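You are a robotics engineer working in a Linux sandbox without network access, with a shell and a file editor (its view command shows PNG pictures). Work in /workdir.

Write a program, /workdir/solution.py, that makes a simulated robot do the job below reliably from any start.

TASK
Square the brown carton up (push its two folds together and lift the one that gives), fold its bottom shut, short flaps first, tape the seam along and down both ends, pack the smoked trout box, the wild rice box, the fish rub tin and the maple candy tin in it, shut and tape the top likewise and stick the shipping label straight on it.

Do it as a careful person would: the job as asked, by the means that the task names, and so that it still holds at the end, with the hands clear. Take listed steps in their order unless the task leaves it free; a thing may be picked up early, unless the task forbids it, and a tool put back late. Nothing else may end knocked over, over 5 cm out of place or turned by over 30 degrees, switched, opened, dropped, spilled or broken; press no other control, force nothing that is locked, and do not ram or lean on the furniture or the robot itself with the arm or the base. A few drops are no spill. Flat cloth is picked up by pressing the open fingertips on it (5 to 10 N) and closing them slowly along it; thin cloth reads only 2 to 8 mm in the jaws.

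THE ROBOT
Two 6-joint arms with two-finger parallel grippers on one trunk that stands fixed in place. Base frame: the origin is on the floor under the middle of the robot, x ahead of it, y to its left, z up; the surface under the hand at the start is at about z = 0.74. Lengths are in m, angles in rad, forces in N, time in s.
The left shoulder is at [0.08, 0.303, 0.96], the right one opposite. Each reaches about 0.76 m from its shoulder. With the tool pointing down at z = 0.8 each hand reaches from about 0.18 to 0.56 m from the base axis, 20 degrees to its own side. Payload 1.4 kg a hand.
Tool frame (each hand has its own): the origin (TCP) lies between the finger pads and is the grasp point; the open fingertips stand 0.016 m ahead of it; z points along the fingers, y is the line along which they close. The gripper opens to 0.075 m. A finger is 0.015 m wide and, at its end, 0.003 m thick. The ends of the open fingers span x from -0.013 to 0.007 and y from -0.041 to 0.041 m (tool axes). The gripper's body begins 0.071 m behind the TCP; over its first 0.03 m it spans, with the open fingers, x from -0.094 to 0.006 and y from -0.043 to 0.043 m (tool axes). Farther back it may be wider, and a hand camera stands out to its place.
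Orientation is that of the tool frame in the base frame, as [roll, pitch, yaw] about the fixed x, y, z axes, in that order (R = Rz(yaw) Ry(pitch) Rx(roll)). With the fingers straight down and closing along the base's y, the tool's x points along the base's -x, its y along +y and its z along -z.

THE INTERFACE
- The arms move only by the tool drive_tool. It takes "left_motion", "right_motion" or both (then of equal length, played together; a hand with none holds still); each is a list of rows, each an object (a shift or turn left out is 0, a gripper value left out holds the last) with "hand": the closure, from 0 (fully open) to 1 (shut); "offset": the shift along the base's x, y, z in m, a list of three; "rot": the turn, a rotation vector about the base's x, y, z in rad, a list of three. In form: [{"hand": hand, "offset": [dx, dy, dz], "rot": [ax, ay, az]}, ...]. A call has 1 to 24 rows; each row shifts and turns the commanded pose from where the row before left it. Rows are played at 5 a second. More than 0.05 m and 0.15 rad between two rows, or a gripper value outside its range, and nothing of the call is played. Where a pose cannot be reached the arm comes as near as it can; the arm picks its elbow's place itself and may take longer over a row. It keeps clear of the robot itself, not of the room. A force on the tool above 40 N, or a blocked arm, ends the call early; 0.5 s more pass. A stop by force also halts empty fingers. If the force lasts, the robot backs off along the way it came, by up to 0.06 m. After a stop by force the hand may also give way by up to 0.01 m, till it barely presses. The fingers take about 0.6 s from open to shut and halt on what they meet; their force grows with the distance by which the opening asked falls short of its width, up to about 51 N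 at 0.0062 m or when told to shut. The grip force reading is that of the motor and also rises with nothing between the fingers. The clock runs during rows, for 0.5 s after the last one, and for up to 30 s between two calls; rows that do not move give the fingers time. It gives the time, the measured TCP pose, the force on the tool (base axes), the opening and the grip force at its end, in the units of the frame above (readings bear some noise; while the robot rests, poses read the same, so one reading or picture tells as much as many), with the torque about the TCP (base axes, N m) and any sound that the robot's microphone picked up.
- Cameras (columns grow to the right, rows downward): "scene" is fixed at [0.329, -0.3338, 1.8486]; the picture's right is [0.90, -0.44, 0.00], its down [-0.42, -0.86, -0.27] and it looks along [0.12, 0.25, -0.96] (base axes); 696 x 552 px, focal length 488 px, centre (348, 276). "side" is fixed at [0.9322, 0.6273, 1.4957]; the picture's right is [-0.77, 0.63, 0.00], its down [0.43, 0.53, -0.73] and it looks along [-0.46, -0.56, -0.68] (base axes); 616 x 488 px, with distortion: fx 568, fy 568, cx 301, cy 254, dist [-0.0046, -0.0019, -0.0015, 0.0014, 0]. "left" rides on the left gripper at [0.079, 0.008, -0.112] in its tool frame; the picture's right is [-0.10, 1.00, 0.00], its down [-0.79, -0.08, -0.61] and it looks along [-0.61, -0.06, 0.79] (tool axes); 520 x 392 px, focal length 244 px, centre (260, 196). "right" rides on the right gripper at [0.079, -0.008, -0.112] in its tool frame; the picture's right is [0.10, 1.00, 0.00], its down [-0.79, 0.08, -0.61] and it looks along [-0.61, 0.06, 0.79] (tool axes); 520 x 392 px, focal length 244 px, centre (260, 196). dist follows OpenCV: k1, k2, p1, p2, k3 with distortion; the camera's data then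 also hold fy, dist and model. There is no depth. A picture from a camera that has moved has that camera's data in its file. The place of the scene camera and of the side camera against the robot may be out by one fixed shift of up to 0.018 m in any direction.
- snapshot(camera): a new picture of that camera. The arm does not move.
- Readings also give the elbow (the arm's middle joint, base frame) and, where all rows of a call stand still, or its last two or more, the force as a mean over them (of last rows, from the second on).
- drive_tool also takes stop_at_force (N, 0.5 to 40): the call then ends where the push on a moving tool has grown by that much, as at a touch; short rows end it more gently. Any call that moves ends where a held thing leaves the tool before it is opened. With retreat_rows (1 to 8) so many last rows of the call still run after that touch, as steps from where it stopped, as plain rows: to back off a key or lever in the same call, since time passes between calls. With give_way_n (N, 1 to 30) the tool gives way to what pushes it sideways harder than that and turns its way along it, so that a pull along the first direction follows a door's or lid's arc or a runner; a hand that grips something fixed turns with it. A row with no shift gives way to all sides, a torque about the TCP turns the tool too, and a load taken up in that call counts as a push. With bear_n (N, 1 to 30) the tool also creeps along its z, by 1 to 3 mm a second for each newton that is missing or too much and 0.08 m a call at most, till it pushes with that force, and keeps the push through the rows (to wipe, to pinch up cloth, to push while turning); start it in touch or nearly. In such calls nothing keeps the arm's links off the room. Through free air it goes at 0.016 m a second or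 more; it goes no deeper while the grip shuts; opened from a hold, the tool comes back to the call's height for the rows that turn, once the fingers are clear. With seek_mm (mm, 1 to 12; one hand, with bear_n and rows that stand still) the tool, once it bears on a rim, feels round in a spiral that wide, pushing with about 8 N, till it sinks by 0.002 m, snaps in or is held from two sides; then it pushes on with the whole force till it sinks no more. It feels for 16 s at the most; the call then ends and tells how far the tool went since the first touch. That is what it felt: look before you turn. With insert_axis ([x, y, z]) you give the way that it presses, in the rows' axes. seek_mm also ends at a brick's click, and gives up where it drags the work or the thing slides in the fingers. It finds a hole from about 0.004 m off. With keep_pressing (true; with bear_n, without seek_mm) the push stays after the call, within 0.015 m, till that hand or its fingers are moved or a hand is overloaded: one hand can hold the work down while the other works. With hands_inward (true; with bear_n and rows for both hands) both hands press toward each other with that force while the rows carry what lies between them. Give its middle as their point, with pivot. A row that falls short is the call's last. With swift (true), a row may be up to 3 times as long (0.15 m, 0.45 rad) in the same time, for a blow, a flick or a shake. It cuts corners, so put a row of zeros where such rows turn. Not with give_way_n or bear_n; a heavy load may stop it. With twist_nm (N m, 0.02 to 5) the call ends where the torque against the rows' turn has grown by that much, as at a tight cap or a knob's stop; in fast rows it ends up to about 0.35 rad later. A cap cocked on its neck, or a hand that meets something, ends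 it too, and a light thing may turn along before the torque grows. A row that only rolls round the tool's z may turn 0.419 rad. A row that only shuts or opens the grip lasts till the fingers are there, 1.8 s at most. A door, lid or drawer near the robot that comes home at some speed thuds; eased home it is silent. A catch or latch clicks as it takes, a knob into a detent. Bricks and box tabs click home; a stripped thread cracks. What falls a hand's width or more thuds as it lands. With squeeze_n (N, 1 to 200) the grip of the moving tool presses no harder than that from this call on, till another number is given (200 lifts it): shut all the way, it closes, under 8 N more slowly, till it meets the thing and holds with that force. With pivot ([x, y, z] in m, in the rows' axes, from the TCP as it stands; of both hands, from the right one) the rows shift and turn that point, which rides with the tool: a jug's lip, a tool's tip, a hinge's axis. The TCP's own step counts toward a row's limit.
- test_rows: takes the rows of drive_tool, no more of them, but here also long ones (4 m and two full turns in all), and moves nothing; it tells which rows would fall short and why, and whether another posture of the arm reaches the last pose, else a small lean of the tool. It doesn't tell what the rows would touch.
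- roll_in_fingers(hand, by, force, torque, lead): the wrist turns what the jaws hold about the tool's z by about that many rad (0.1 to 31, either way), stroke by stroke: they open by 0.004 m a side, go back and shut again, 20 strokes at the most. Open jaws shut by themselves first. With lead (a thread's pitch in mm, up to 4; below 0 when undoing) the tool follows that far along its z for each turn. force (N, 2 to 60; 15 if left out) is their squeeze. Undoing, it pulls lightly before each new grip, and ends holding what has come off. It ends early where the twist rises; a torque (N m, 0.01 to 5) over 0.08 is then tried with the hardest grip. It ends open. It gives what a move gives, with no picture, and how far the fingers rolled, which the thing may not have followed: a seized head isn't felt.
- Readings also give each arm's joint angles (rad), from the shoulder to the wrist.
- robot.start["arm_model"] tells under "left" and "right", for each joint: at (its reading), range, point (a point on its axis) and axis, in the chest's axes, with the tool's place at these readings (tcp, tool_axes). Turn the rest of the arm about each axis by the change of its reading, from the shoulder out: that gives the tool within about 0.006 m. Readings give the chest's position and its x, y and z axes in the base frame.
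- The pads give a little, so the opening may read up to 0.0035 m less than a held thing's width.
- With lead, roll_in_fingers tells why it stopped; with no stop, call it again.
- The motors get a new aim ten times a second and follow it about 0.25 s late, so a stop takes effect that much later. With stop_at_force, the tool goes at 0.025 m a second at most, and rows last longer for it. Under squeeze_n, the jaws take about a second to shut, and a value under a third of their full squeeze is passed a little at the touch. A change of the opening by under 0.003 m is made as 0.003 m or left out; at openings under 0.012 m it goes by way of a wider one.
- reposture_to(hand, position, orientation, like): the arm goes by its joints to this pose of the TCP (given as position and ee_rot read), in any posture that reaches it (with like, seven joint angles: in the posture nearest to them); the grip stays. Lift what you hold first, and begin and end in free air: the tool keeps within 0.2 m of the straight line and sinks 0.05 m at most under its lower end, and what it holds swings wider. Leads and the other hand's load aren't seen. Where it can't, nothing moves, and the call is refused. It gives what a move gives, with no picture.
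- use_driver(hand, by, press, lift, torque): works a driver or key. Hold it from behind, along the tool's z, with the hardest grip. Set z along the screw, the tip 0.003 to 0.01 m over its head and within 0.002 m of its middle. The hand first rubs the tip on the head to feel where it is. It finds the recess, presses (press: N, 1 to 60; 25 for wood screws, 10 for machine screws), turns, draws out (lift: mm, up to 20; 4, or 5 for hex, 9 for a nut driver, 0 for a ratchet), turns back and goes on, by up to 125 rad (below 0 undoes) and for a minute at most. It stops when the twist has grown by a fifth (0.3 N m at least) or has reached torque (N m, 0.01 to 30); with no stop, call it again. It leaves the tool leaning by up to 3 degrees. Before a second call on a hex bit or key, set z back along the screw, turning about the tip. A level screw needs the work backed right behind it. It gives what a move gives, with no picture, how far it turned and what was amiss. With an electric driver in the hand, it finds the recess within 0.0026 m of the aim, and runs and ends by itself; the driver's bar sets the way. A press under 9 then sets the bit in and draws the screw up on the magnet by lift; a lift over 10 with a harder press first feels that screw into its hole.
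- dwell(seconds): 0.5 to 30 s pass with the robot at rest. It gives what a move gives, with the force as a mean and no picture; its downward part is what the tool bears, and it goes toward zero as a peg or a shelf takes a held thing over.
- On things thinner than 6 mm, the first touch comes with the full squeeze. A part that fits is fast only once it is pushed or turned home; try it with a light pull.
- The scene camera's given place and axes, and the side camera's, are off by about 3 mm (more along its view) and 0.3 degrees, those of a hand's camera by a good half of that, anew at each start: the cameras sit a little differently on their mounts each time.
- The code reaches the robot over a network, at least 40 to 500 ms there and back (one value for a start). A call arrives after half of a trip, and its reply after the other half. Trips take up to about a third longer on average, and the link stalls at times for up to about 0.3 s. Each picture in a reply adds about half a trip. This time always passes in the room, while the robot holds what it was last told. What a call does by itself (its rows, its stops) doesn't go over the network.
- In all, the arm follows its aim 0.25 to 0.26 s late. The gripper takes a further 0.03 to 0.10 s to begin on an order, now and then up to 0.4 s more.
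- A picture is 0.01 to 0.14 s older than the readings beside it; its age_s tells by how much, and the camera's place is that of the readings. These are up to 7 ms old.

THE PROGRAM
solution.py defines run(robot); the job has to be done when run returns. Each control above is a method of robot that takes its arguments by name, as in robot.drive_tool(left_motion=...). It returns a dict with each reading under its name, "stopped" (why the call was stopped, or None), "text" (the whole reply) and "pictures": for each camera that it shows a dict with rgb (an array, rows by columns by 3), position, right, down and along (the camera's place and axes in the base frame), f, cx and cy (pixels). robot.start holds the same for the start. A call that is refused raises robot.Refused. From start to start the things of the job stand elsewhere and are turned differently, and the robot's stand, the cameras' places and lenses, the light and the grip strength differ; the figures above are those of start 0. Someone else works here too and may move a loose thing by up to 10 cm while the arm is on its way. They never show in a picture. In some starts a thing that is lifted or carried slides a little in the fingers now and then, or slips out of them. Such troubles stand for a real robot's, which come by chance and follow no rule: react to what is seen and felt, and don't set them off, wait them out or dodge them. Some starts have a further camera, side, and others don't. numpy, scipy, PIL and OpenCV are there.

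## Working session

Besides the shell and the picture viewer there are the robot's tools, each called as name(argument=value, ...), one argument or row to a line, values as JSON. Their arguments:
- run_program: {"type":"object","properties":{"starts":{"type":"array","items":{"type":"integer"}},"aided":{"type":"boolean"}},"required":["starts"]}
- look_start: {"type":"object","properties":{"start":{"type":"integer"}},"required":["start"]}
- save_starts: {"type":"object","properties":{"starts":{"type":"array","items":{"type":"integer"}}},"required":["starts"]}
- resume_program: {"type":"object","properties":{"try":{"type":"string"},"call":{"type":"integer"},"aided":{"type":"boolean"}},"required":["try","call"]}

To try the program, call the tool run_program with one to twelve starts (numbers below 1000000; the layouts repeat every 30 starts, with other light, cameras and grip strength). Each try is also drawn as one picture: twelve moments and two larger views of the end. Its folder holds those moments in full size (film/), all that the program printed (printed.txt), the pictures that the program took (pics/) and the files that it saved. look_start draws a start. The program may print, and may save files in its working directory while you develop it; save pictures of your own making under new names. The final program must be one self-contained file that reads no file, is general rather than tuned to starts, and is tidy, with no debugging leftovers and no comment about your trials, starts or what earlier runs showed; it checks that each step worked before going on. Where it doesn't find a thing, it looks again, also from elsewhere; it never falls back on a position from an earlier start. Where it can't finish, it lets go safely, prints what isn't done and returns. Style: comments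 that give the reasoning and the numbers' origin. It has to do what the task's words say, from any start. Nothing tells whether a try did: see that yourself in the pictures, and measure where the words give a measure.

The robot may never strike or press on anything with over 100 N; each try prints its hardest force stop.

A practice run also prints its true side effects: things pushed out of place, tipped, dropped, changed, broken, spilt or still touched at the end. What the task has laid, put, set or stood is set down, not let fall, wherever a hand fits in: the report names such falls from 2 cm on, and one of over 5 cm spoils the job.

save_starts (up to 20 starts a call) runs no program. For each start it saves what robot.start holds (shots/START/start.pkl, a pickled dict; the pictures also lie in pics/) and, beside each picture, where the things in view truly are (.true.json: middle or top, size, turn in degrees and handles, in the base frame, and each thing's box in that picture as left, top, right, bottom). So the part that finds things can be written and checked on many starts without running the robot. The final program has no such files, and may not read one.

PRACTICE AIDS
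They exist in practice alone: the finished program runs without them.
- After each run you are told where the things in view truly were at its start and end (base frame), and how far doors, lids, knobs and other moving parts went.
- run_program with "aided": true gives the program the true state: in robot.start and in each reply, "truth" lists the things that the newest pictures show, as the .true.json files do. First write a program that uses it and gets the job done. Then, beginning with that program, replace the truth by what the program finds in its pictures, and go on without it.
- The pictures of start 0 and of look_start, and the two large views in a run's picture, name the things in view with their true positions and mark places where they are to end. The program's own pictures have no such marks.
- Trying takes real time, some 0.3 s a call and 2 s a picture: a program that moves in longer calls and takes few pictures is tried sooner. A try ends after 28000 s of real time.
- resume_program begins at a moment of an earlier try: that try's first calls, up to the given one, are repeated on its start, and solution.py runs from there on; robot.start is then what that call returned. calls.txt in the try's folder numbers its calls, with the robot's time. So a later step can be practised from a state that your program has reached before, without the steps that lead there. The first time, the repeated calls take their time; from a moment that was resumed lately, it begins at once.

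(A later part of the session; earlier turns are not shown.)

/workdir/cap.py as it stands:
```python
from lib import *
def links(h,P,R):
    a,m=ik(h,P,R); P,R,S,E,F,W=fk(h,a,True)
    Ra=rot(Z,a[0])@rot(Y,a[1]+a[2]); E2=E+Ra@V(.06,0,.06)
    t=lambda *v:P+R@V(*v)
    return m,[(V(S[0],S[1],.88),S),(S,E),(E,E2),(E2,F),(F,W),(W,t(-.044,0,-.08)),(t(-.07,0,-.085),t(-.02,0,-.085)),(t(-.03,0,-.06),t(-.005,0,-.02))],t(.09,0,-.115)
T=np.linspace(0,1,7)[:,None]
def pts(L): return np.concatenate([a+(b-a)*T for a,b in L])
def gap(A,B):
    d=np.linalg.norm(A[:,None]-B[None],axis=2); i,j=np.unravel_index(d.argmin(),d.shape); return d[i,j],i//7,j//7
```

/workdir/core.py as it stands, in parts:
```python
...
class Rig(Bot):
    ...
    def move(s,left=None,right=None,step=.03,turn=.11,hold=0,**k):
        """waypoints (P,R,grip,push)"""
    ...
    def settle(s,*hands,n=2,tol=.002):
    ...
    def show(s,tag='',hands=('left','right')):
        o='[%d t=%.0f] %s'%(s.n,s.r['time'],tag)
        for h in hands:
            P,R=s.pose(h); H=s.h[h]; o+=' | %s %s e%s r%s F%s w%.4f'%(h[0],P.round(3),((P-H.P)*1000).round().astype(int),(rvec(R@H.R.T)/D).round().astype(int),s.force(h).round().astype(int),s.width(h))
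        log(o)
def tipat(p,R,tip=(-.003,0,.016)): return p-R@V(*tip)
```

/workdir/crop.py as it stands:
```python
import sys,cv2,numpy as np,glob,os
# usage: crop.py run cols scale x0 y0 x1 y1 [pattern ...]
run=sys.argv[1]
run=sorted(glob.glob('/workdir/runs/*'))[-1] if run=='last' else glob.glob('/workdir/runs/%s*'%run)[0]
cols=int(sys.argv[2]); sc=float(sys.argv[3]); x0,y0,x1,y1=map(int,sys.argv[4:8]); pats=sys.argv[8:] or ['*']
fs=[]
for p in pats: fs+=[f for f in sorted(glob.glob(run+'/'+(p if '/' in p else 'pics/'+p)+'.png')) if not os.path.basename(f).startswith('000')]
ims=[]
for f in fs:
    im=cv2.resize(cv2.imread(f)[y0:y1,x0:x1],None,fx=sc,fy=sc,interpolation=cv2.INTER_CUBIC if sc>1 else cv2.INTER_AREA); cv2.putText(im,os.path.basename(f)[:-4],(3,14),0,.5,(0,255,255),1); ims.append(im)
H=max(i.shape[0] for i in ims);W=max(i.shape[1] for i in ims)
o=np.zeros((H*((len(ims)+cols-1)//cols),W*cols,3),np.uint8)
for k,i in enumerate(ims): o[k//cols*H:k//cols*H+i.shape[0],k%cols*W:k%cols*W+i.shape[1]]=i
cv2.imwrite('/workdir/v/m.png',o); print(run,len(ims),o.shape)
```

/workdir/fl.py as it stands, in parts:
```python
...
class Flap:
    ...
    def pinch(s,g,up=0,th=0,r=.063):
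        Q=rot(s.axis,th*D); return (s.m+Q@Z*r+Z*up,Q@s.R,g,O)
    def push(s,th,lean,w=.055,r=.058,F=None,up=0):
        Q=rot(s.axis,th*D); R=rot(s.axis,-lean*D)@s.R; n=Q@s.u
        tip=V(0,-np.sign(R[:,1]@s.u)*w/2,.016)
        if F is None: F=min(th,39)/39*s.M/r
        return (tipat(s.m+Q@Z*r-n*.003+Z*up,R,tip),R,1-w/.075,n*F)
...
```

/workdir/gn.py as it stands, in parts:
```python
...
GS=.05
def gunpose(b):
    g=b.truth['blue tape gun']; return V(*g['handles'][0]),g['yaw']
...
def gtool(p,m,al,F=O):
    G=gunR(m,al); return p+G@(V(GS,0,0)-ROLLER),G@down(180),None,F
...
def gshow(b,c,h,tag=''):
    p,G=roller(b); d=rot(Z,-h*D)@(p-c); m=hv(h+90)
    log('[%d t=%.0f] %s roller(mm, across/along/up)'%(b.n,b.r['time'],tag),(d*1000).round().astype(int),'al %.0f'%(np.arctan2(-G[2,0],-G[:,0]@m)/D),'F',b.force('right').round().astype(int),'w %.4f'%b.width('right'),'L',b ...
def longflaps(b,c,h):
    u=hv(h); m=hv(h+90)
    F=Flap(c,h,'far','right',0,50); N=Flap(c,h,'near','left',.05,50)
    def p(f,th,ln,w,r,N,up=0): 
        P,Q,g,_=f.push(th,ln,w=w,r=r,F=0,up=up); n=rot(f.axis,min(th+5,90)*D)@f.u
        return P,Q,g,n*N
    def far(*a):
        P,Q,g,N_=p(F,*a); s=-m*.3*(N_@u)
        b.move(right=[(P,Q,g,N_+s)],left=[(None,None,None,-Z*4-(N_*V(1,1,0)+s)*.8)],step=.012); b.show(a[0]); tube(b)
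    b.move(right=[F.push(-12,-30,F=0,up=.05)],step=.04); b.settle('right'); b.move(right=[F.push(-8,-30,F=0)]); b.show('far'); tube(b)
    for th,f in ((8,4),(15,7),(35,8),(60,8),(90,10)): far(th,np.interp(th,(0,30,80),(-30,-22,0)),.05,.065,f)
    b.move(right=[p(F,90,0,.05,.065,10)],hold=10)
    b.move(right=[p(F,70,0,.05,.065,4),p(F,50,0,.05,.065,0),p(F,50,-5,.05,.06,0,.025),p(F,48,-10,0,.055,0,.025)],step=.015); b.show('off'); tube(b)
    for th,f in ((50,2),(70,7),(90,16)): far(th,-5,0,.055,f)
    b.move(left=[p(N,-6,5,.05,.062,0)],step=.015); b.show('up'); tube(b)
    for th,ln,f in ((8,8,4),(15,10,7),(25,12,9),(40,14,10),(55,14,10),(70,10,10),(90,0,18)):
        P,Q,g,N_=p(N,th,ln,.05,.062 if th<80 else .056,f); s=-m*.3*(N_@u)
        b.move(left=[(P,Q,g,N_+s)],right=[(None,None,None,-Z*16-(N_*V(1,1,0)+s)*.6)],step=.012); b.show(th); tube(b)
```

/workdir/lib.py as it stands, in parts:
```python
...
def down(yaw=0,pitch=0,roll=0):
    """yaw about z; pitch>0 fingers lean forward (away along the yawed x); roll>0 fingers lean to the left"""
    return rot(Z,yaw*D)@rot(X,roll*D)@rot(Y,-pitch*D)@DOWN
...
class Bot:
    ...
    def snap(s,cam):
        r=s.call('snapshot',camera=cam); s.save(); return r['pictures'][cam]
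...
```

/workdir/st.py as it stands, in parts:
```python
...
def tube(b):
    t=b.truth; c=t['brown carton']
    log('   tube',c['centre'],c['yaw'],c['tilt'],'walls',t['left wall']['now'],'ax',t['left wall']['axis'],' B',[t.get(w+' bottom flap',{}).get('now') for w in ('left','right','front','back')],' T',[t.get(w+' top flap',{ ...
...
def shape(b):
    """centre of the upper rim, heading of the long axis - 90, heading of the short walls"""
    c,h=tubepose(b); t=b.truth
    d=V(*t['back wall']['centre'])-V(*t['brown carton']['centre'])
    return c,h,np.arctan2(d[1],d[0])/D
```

View /workdir/v/m.png

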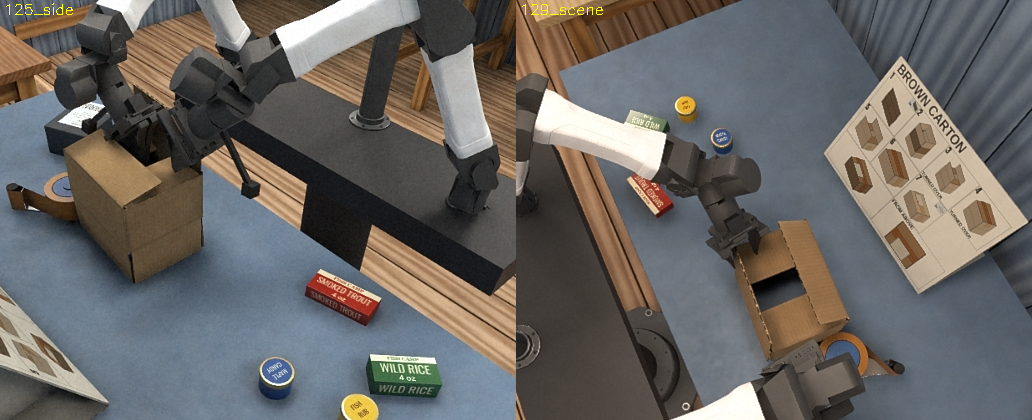

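```bash
cd /workdir
cat > s5.py <<'E'
from gn import *
for top in (.9215,.8425):
  for cx,cy,h in ((.45,-.11,5),(.43,-.11,5)):
    c=V(cx,cy,top); u=hv(h); m=hv(h+90); print(top,cx)
    for t in (0,.04):
      o=[]
      for pit in (20,35,50,60):
        for ln in (8,14):
          R=rot(np.cross(Z,-u),-ln*D)@down(h+90,pit); w=.06
          o.append('%d/%d:%.2f'%(pit,ln,min(ik('right',tipat(c+u*.056-m*t+Z*z,R,V(0,0,.016)),R)[1] for z in (-.005,.06))))
      print('  hook t',t,*o)
    print('  pinchfold',*['%d:%.2f'%(p,min(ik('left',*Flap(c,h,'near','left',.07,p).pinch(1,0,th)[:2])[1] for th in (0,30,60,78))) for p in (45,55,65,75,85)])
E
./py s5.py
```

```text
0.9215 0.45
  hook t 0 20/8:-0.63 20/14:-0.80 35/8:-0.48 35/14:-0.65 50/8:-0.33 50/14:-0.49 60/8:-0.26 60/14:-0.40
  hook t 0.04 20/8:-0.57 20/14:-0.75 35/8:-0.47 35/14:-0.64 50/8:-0.40 50/14:-0.52 60/8:-0.44 60/14:-0.52
  pinchfold 45:-0.97 55:-0.58 65:0.08 75:0.21 85:0.37
0.9215 0.43
  hook t 0 20/8:-0.49 20/14:-0.66 35/8:-0.34 35/14:-0.50 50/8:-0.14 50/14:-0.40 60/8:-0.04 60/14:-0.32
  hook t 0.04 20/8:-0.44 20/14:-0.61 35/8:-0.40 35/14:-0.49 50/8:-0.31 50/14:-0.49 60/8:-0.25 60/14:-0.53
  pinchfold 45:-0.85 55:-0.44 65:0.09 75:0.22 85:0.39
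0.8425 0.45
  hook t 0 20/8:-0.34 20/14:-0.52 35/8:-0.04 35/14:-0.38 50/8:0.13 50/14:-0.22 60/8:0.18 60/14:-0.05
  hook t 0.04 20/8:-0.29 20/14:-0.47 35/8:-0.08 35/14:-0.37 50/8:-0.00 50/14:-0.34 60/8:-0.01 60/14:-0.30
  pinchfold 45:-0.97 55:-0.56 65:0.08 75:0.21 85:0.27
0.8425 0.43
  hook t 0 20/8:-0.07 20/14:-0.38 35/8:0.12 35/14:-0.19 50/8:0.24 50/14:0.02 60/8:0.28 60/14:0.10
  hook t 0.04 20/8:-0.04 20/14:-0.35 35/8:0.07 35/14:-0.22 50/8:0.11 50/14:-0.10 60/8:0.09 60/14:-0.09
  pinchfold 45:-0.79 55:-0.36 65:0.09 75:0.22 85:0.21
```

```bash
cd /workdir && python3 - <<'E'
s=open('gn.py').read(); s=s[:s.index('    b.move(right=[p(F,70,0,.05,.065,4)')]
s+='''    b.move(right=[p(F,70,0,.05,.065,4),p(F,50,0,.05,.065,0),p(F,50,-5,.05,.06,0,.025)],step=.015)
    nearflap(b,c,h)
def nearflap(b,c,h):
    u=hv(h); m=hv(h+90); N=Flap(c,h,'near','left',.04,45)
    def p(f,th,ln,w,r,N,up=0): 
        P,Q,g,_=f.push(th,ln,w=w,r=r,F=0,up=up); n=rot(f.axis,min(th+5,90)*D)@f.u
        return P,Q,g,n*N
    R=rot(m,-22*D)@down(h+90,45)
    def hook(x,z,F=O): return (tipat(c+u*x-m*.02+Z*z,R,V(0,0,.016)),R,1,F)
    b.move(right=[hook(.07,.06),hook(.115,.01),hook(.115,-.015),hook(.10,-.015)],step=.02); b.show('hook'); tube(b)
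    b.move(left=[p(N,-6,5,.06,.062,0)],step=.015); b.show('up'); tube(b)
    for th,ln,f in ((8,8,4),(15,10,7),(25,14,9),(40,22,10),(55,25,10),(70,25,10),(88,25,10)):
        P,Q,g,N_=p(N,th,ln,.06,.062,f); s=-m*.3*(N_@u); H=(N_@u)*.85+.5
        b.move(left=[(P,Q,g,N_+s)],right=[hook(.10,-.015,-u*H-s*.3-Z*.7*H)],step=.012); b.show(th); tube(b)
        if th==40: b.snap('side')
    b.move(left=[(None,None,None,None)],hold=10)
    R2=down(h-90,40)
    def press(z,F,w=.055): return (tipat(c+m*.065+Z*z,R2,V(.002,0,.016)),R2,1-w/.075,-Z*F)
    b.move(left=[p(N,70,25,.06,.062,4),p(N,50,20,.06,.062,0),p(N,50,20,.06,.062,0,.03),press(.075,0)],right=[hook(.10,-.015),hook(.10,-.015),hook(.115,0),hook(.09,.06)],step=.015); tube(b)
    b.move(right=[(V(.40,-.33,1.0),down(0,15),0)]); b.settle('left')
    for z,F in ((.04,0),(.025,8),(.012,14),(.003,18)): b.move(left=[press(z,F)],step=.01); b.show(z); tube(b)
'''
open('gn.py','w').write(s)
E
cat > solution.py <<'E'
import sys; sys.path.insert(0,'/workdir')
from gn import *
def run(robot):
  try:
    b=Rig(robot,'/workdir/runs/061_start0/state_083.pkl')
    c,h,_=shape(b); log(c,h)
    nearflap(b,c,h); b.snap('side')
  except Exception:
    import traceback; log(traceback.format_exc()[-300:])
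E
sed -i 's/g<.14/g<.115/' dry.py; python3 dry.py
```

```text
  !! gap 87 0.109 <- [87 t=166] 15 | l [ 0.445 -0.0
  !! gap 88 0.111 <- [88 t=167] 25 | l [ 0.452 -0.0
  !! gap 89 0.113 <- [89 t=168] 40 | l [ 0.444 -0.0
dry done
```

resume_program(
  try="061_start0",
  call=83,
  aided=true,
)

```text
start 0: the program ran to its end; ended at 192 s after 19 calls; force stops 0; side effects: post carton back bottom is still touched; post carton front bottom is still touched; picture: runs/062_start0/film.png
truly, at the start (base frame, m): brown carton middle [0.484, 0.089, 0.742], turned -100.0 degrees; smoked trout box middle [0.32, 0.256, 0.754], turned 103.0 degrees; brown carton inside top [0.441, 0.097, 0.823], turned -100.0 degrees; wild rice box middle [0.38, 0.427, 0.758], turned 137.0 degrees; fish rub tin middle [0.491, 0.428, 0.759], turned 173.0 degrees; maple candy tin middle [0.535, 0.306, 0.759], turned -6.0 degrees; shipping label middle [0.385, -0.496, 0.815], turned -65.0 degrees; brown carton back bottom flap middle [0.366, -0.052, 0.751], turned to 0.0 degrees (shut 90.0, open 0.0); brown carton back wall middle [0.456, -0.068, 0.751], turned to 178.0 degrees (shut 90.0, open 0.0); brown carton front bottom flap middle [0.395, 0.105, 0.742], turned to 0.0 degrees (shut 90.0, open 0.0); brown carton left bottom flap middle [0.404, 0.134, 0.748], turned to 0.0 degrees (shut 90.0, open 0.0); brown carton left wall middle [0.49, 0.119, 0.748], turned to 2.0 degrees (shut 90.0, open 0.0); brown carton back top flap middle [0.546, -0.084, 0.751], turned to 0.0 degrees (shut 90.0, open 0.0); brown carton front top flap middle [0.574, 0.073, 0.742], turned to 0.0 degrees (shut 90.0, open 0.0); brown carton left top flap middle [0.576, 0.104, 0.748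], turned to 0.0 degrees (shut 90.0, open 0.0); blue tape gun middle [0.51, -0.295, 0.769], turned -8.0 degrees
truly, at the end (base frame, m): brown carton middle [0.359, -0.119, 0.871], turned -92.0 degrees; smoked trout box middle [0.32, 0.256, 0.754], turned 103.0 degrees; brown carton inside top [0.441, -0.121, 0.916], turned -92.0 degrees; wild rice box middle [0.38, 0.427, 0.758], turned 137.0 degrees; fish rub tin middle [0.491, 0.428, 0.759], turned 173.0 degrees; maple candy tin middle [0.535, 0.306, 0.759], turned -6.0 degrees; shipping label middle [0.385, -0.496, 0.815], turned -65.0 degrees; brown carton left bottom flap middle [0.443, -0.05, 0.918], turned to 90.0 degrees (shut 90.0, open 0.0); brown carton left wall middle [0.444, -0.009, 0.871], turned to 89.8 degrees (shut 90.0, open 0.0); brown carton front bottom flap middle [0.4, -0.12, 0.922], turned to 90.3 degrees (shut 90.0, open 0.0); brown carton back bottom flap middle [0.482, -0.122, 0.922], turned to 89.9 degrees (shut 90.0, open 0.0); brown carton back wall middle [0.523, -0.124, 0.871], turned to 90.2 degrees (shut 90.0, open 0.0); brown carton right bottom flap middle [0.439, -0.192, 0.918], turned to 90.8 degrees (shut 90.0, open 0.0); brown carton left top flap middle [0.444, -0.009, 0.784], turned to 0.0 degrees (shut 90.0, open 0.0); brown carton right wall middle [0.438, -0.233, 0.871], turned to 89.8 degrees (shut 90.0, open 0.0); brown carton front top flap middle [0.359, -0.119, 0.78], turned to 0.6 degrees (shut 90.0, open 0.0)
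truly, parts that move: brown carton back bottom flap turns from 90 (shut) to 0 (open) degrees: 0 at the start, -2.3 to 90.4 on the way, 89.9 at the end; brown carton back wall turns from 90 (shut) to 0 (open) degrees: 178 at the start, 87.7 to 178 on the way, 90.2 at the end; brown carton front bottom flap turns from 90 (shut) to 0 (open) degrees: 0 at the start, -1.5 to 90.3 on the way, 90.3 at the end; brown carton left bottom flap turns from 90 (shut) to 0 (open) degrees: 0 at the start, 0 to 93.3 on the way, 90 at the end; brown carton left wall turns from 90 (shut) to 0 (open) degrees: 2 at the start, 2 to 92.3 on the way, 89.8 at the end; brown carton back top flap turns from 90 (shut) to 0 (open) degrees: 0 at the start, -1.4 to 1.3 on the way, 1.2 at the end; brown carton front top flap turns from 90 (shut) to 0 (open) degrees: 0 at the start, 0 to 0.6 on the way, 0.6 at the end; brown carton left top flap turns from 90 (shut) to 0 (open) degrees: 0 at the start, 0 to 0 on the way, 0 at the end
```

```bash
cd /workdir && ./ll; python3 crop.py last 2 1.5 100 0 400 300 '*side'
```

```text
/workdir/runs/062_start0
[ 0.4465 -0.115   0.9215] 2.811373594526529
[84 t=162] hook | l [ 0.378 -0.04   0.924] e[ 0  1 -2]  | r [ 0.55  -0.14   0.916] e[ 7  1 -1]  ## [0.364, -0.122, 0.871] -88.0 92.3   B [93.1, 90.9, 2.4, 55.7]
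[85 t=164] up | l [ 0.384 -0.07   0.997] e[ 1 -3  0]  | r [ 0.55  -0.14   0.916] e[ 6  1 -1]  ## [0.363, -0.122, 0.871] -88.0 92.1   B [88.9, 90.9, -1.5, 55.0]
[86 t=166] 8 | l [ 0.402 -0.069  0.998] e[ 4 -3  0]  | r [ 0.539 -0.142  0.91 ] e[-5  0 -6]  ## [0.361, -0.119, 0.872] -90.0 92.3   B [89.0, 90.9, 8.6, 62.3]
[87 t=167] 15 | l [ 0.409 -0.068  0.997] e[ 5 -3 -1]  | r [ 0.536 -0.142  0.909] e[-7  0 -8]  ## [0.361, -0.119, 0.871] -90.0 92.3   B [89.0, 90.9, 15.2, 62.3]
[88 t=168] 25 | l [ 0.419 -0.068  0.994] e[ 6 -2 -3]  | r [ 0.535 -0.142  0.909] e[-8  0 -8]  ## [0.36, -0.118, 0.871] -90.0 92.3   B [89.0, 90.9, 27.1, 61.9]
[89 t=170] 40 | l [ 0.431 -0.067  0.984] e[ 7 -2 -9]  | r [ 0.535 -0.142  0.909] e[-9 -1 -8]  ## [0.359, -0.118, 0.871] -90.0 92.3   B [89.0, 90.9, 47.6, 61.7]
[91 t=171] 55 | l [ 0.433 -0.065  0.967] e[ -2   0 -15]  | r [ 0.536 -0.142  0.91 ] e[-8  0 -7]  ## [0.359, -0.118, 0.871] -90.0 92.3   B [89.0, 90.9, 62.0, 61.5]
[92 t=173] 70 | l [ 0.438 -0.06   0.948] e[ -6   4 -20]  | r [ 0.537 -0.142  0.91 ] e[-7  0 -6]  ## [0.359, -0.118, 0.871] -90.0 92.3   B [89.1, 90.9, 84.2, 62.4]
[93 t=174] 88 | l [ 0.44  -0.061  0.942] e[-7  3 -8]  | r [ 0.54  -0.142  0.912] e[-3  0 -5]  ## [0.363, -0.118, 0.871] -90.0 92.3   B [90.0, 90.9, 90.3, 66.0] ## [0.363, -0.118, 0.871] -90.0 90 walls 92.2   B [88.8, 90.9, 50.9, 50.8]
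[98 t=187] 0.04 | l [ 0.446 -0.044  0.978] e[ 3 -3  3]  | r [ 0.398 -0.33   0.999] e[-2  0 -1]  ## [0.359, -0.119, 0.871] -92.0 89.9   B [87.4, 90.8, 53.2, 52.6]
[99 t=189] 0.025 | l [ 0.441 -0.039  0.955] e[-2  2 -5]  | r [ 0.398 -0.33   0.999] e[-2  0 -1]  ## [0.359, -0.119, 0.871] -92.0 89.8   B [88.6, 90.8, 69.2, 71.7]
[100 t=190] 0.012 | l [ 0.439 -0.037  0.934] e[ -4   5 -13]  | r [ 0.398 -0.33   0.999] e[-2  0 -1]  ## [0.359, -0.119, 0.871] -92.0 89.8   B [89.9, 90.8, 90.2, 89.9]
[101 t=192] 0.003 | l [ 0.439 -0.036  0.932] e[-4  6 -6]  | r [ 0.398 -0.33   0.999] e[-2  0 -1]  ## [0.359, -0.119, 0.871] -92.0 89.8   B [90.0, 90.8, 90.3, 89.9]
/workdir/runs/062_start0 2 (450, 900, 3)
```

View /workdir/v/m.png

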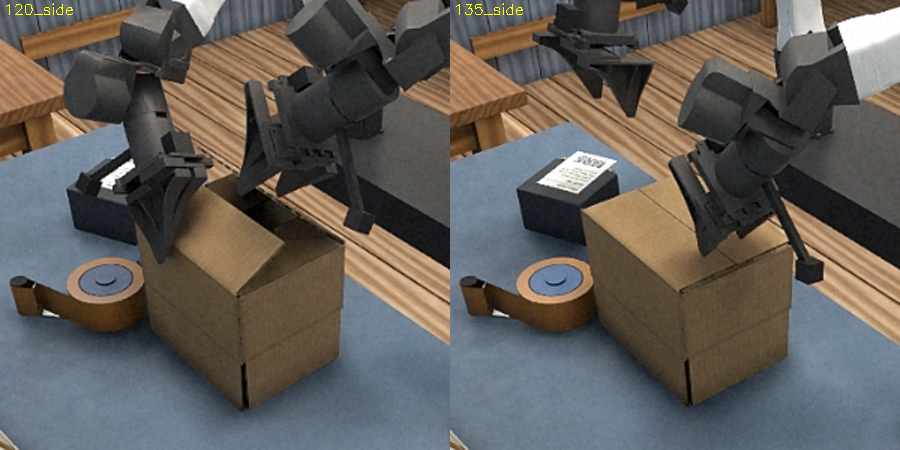

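```bash
cd /workdir
cat >> gn.py <<'E'
def stagegun(b):
    H,yaw=gunpose(b); log(H,yaw)
    P=H+hv(yaw)*.02; R=down(yaw,10)
    b.move(right=[(P+Z*.1,R,.3),(P+Z*.06,R,.3)]); b.settle('right'); b.move(right=[(P,R,.3)]); b.move(right=[(None,None,1)])
    b.h['right'].carry=(4.2,V(-.09,0,0))
    b.move(right=[(P+V(0,-.015,.03),None),(P+V(-.03,-.02,.11),None)],step=.015)
    H,yaw=V(.24,-.23,.769),-74; P=H+hv(yaw)*.02; R=down(yaw,10)
    b.move(right=[(P+Z*.12,R),(P+Z*.03,R)],step=.025); b.settle('right'); b.move(right=[(P,R)],step=.012)
    b.h['right'].carry=(0,O); b.move(right=[(P,R)]); b.move(right=[(None,None,.3)]); b.move(right=[(P+Z*.17,R)]); b.snap('scene')
def takegun(b,c,h):
    H,yaw=gunpose(b); P=H+hv(yaw)*GS; R=down(yaw+180); m=hv(h+90)
    b.move(right=[(P+Z*.17+Y*-.04,down(20)),(P+Z*.17,R),(P+Z*.06,R)],step=.04,turn=.14); b.settle('right'); b.move(right=[(P,R,.3)]); b.move(right=[(None,None,1)])
    b.h['right'].carry=(4.2,V(.06,0,0)); b.h['right'].at=V(.176,.04,0)
    b.move(right=[(P+Z*.16,None)],step=.02)
    b.move(right=[gtool(c-m*.32-Z*.02-X*.04,m,60),gtool(c-m*.15-Z*.055,m,115)],step=.03,turn=.1); b.settle('right'); gshow(b,c,h,'pre')
def tape(b,c,h):
    m=hv(h+90); u=hv(h)
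    def k(s,z,al,Fm=0,Fz=0): return gtool(c+m*s+Z*z,m,al,m*Fm+Z*Fz)
    def go(*a,**kw):
        b.move(right=[k(*a)],step=.012,turn=.07,**kw); gshow(b,c,h,a[:2]); tube(b)
    go(-.122,-.055,115); go(-.12,-.055,115,7); go(-.12,-.02,115,7,1); go(-.12,.004,115,6.5,1)
    go(-.12,.022,112,1,1); go(-.098,.02,105); go(-.098,.012,100,0,-7); go(-.06,.012,92,.5,-7); go(-.015,.012,88,.5,-7); b.snap('scene')
    P=b.h['left'].P
    b.move(left=[(None,None,None,O),(P+m*.02+Z*.015,None),(P+m*.14+Z*.05,None),(V(.44,.42,1.10),down(-10,45),1)]); tube(b)
    go(.04,.012,62,.5,-7); go(.105,.012,35,.5,-6.5); go(.125,.014,25,.5,0); go(.14,.005,3); go(.14,-.015,3)
    R=down(-10,35,-22)
    def hold(z,F=O,s=.02): return (tipat(c+m*s+Z*z,R,V(0,0,.016)),R,1,F)
    b.move(left=[(c+m*.22+Z*.21,down(-10,45,-10)),hold(.14,s=.04),hold(.03)],step=.035); b.settle('left'); b.move(left=[hold(0),hold(0,-Z*14)],step=.012); b.show('hold'); b.snap('side')
    go(.122,-.015,3); go(.12,-.015,3,-7,0,left=[hold(0,-Z*14+m*1.5)]); go(.12,-.055,3,-7,-1); b.show(); b.snap('side')
    go(.122,-.055,3,0,0,left=[hold(0,-Z*14)])
    b.move(left=[hold(0),hold(.14,s=.04),(c+m*.22+Z*.21,down(-10,45,-10)),(V(.44,.42,1.10),down(-10,45))],step=.035)
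    go(.124,-.055,20); go(.128,-.06,35); go(.14,-.06,45); go(.17,-.06,45); b.snap('side'); b.snap('scene')
E
cat > solution.py <<'E'
import sys; sys.path.insert(0,'/workdir')
from gn import *
def run(robot):
  try:
    b=Rig(robot,'/workdir/runs/062_start0/state_102.pkl')
    c,h,_=shape(b); c[2]=.924; log(c,h)
    stagegun(b)
    if b.r['text']=='': b.truth['blue tape gun'].update(handles=[[.24,-.23,.769]],yaw=-74)
    takegun(b,c,h); tape(b,c,h)
  except Exception:
    import traceback; log(traceback.format_exc()[-300:])
E
python3 dry.py
```

```text
  !! gap 141 0.112 <- [141 t=267] (0.12, -0.015) rol
dry done
```

```bash
cd /workdir; ls; echo ------; cat solution.py
```

```text
__pycache__
cam.py
cap.py
core.py
crop.py
dry.py
fl.py
gn.py
ident.py
l
l.txt
last
lay.py
lib.py
ll
mont.py
pics
py
r.txt
runs
s4.py
s5.py
search.py
search2.py
search3.py
shots
solution.py
src
st.py
stage.py
start0
truth0.pkl
v
------
import sys; sys.path.insert(0,'/workdir')
from gn import *
def run(robot):
  try:
    b=Rig(robot,'/workdir/runs/062_start0/state_102.pkl')
    c,h,_=shape(b); c[2]=.924; log(c,h)
    stagegun(b)
    if b.r['text']=='': b.truth['blue tape gun'].update(handles=[[.24,-.23,.769]],yaw=-74)
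    takegun(b,c,h); tape(b,c,h)
  except Exception:
    import traceback; log(traceback.format_exc()[-300:])
```

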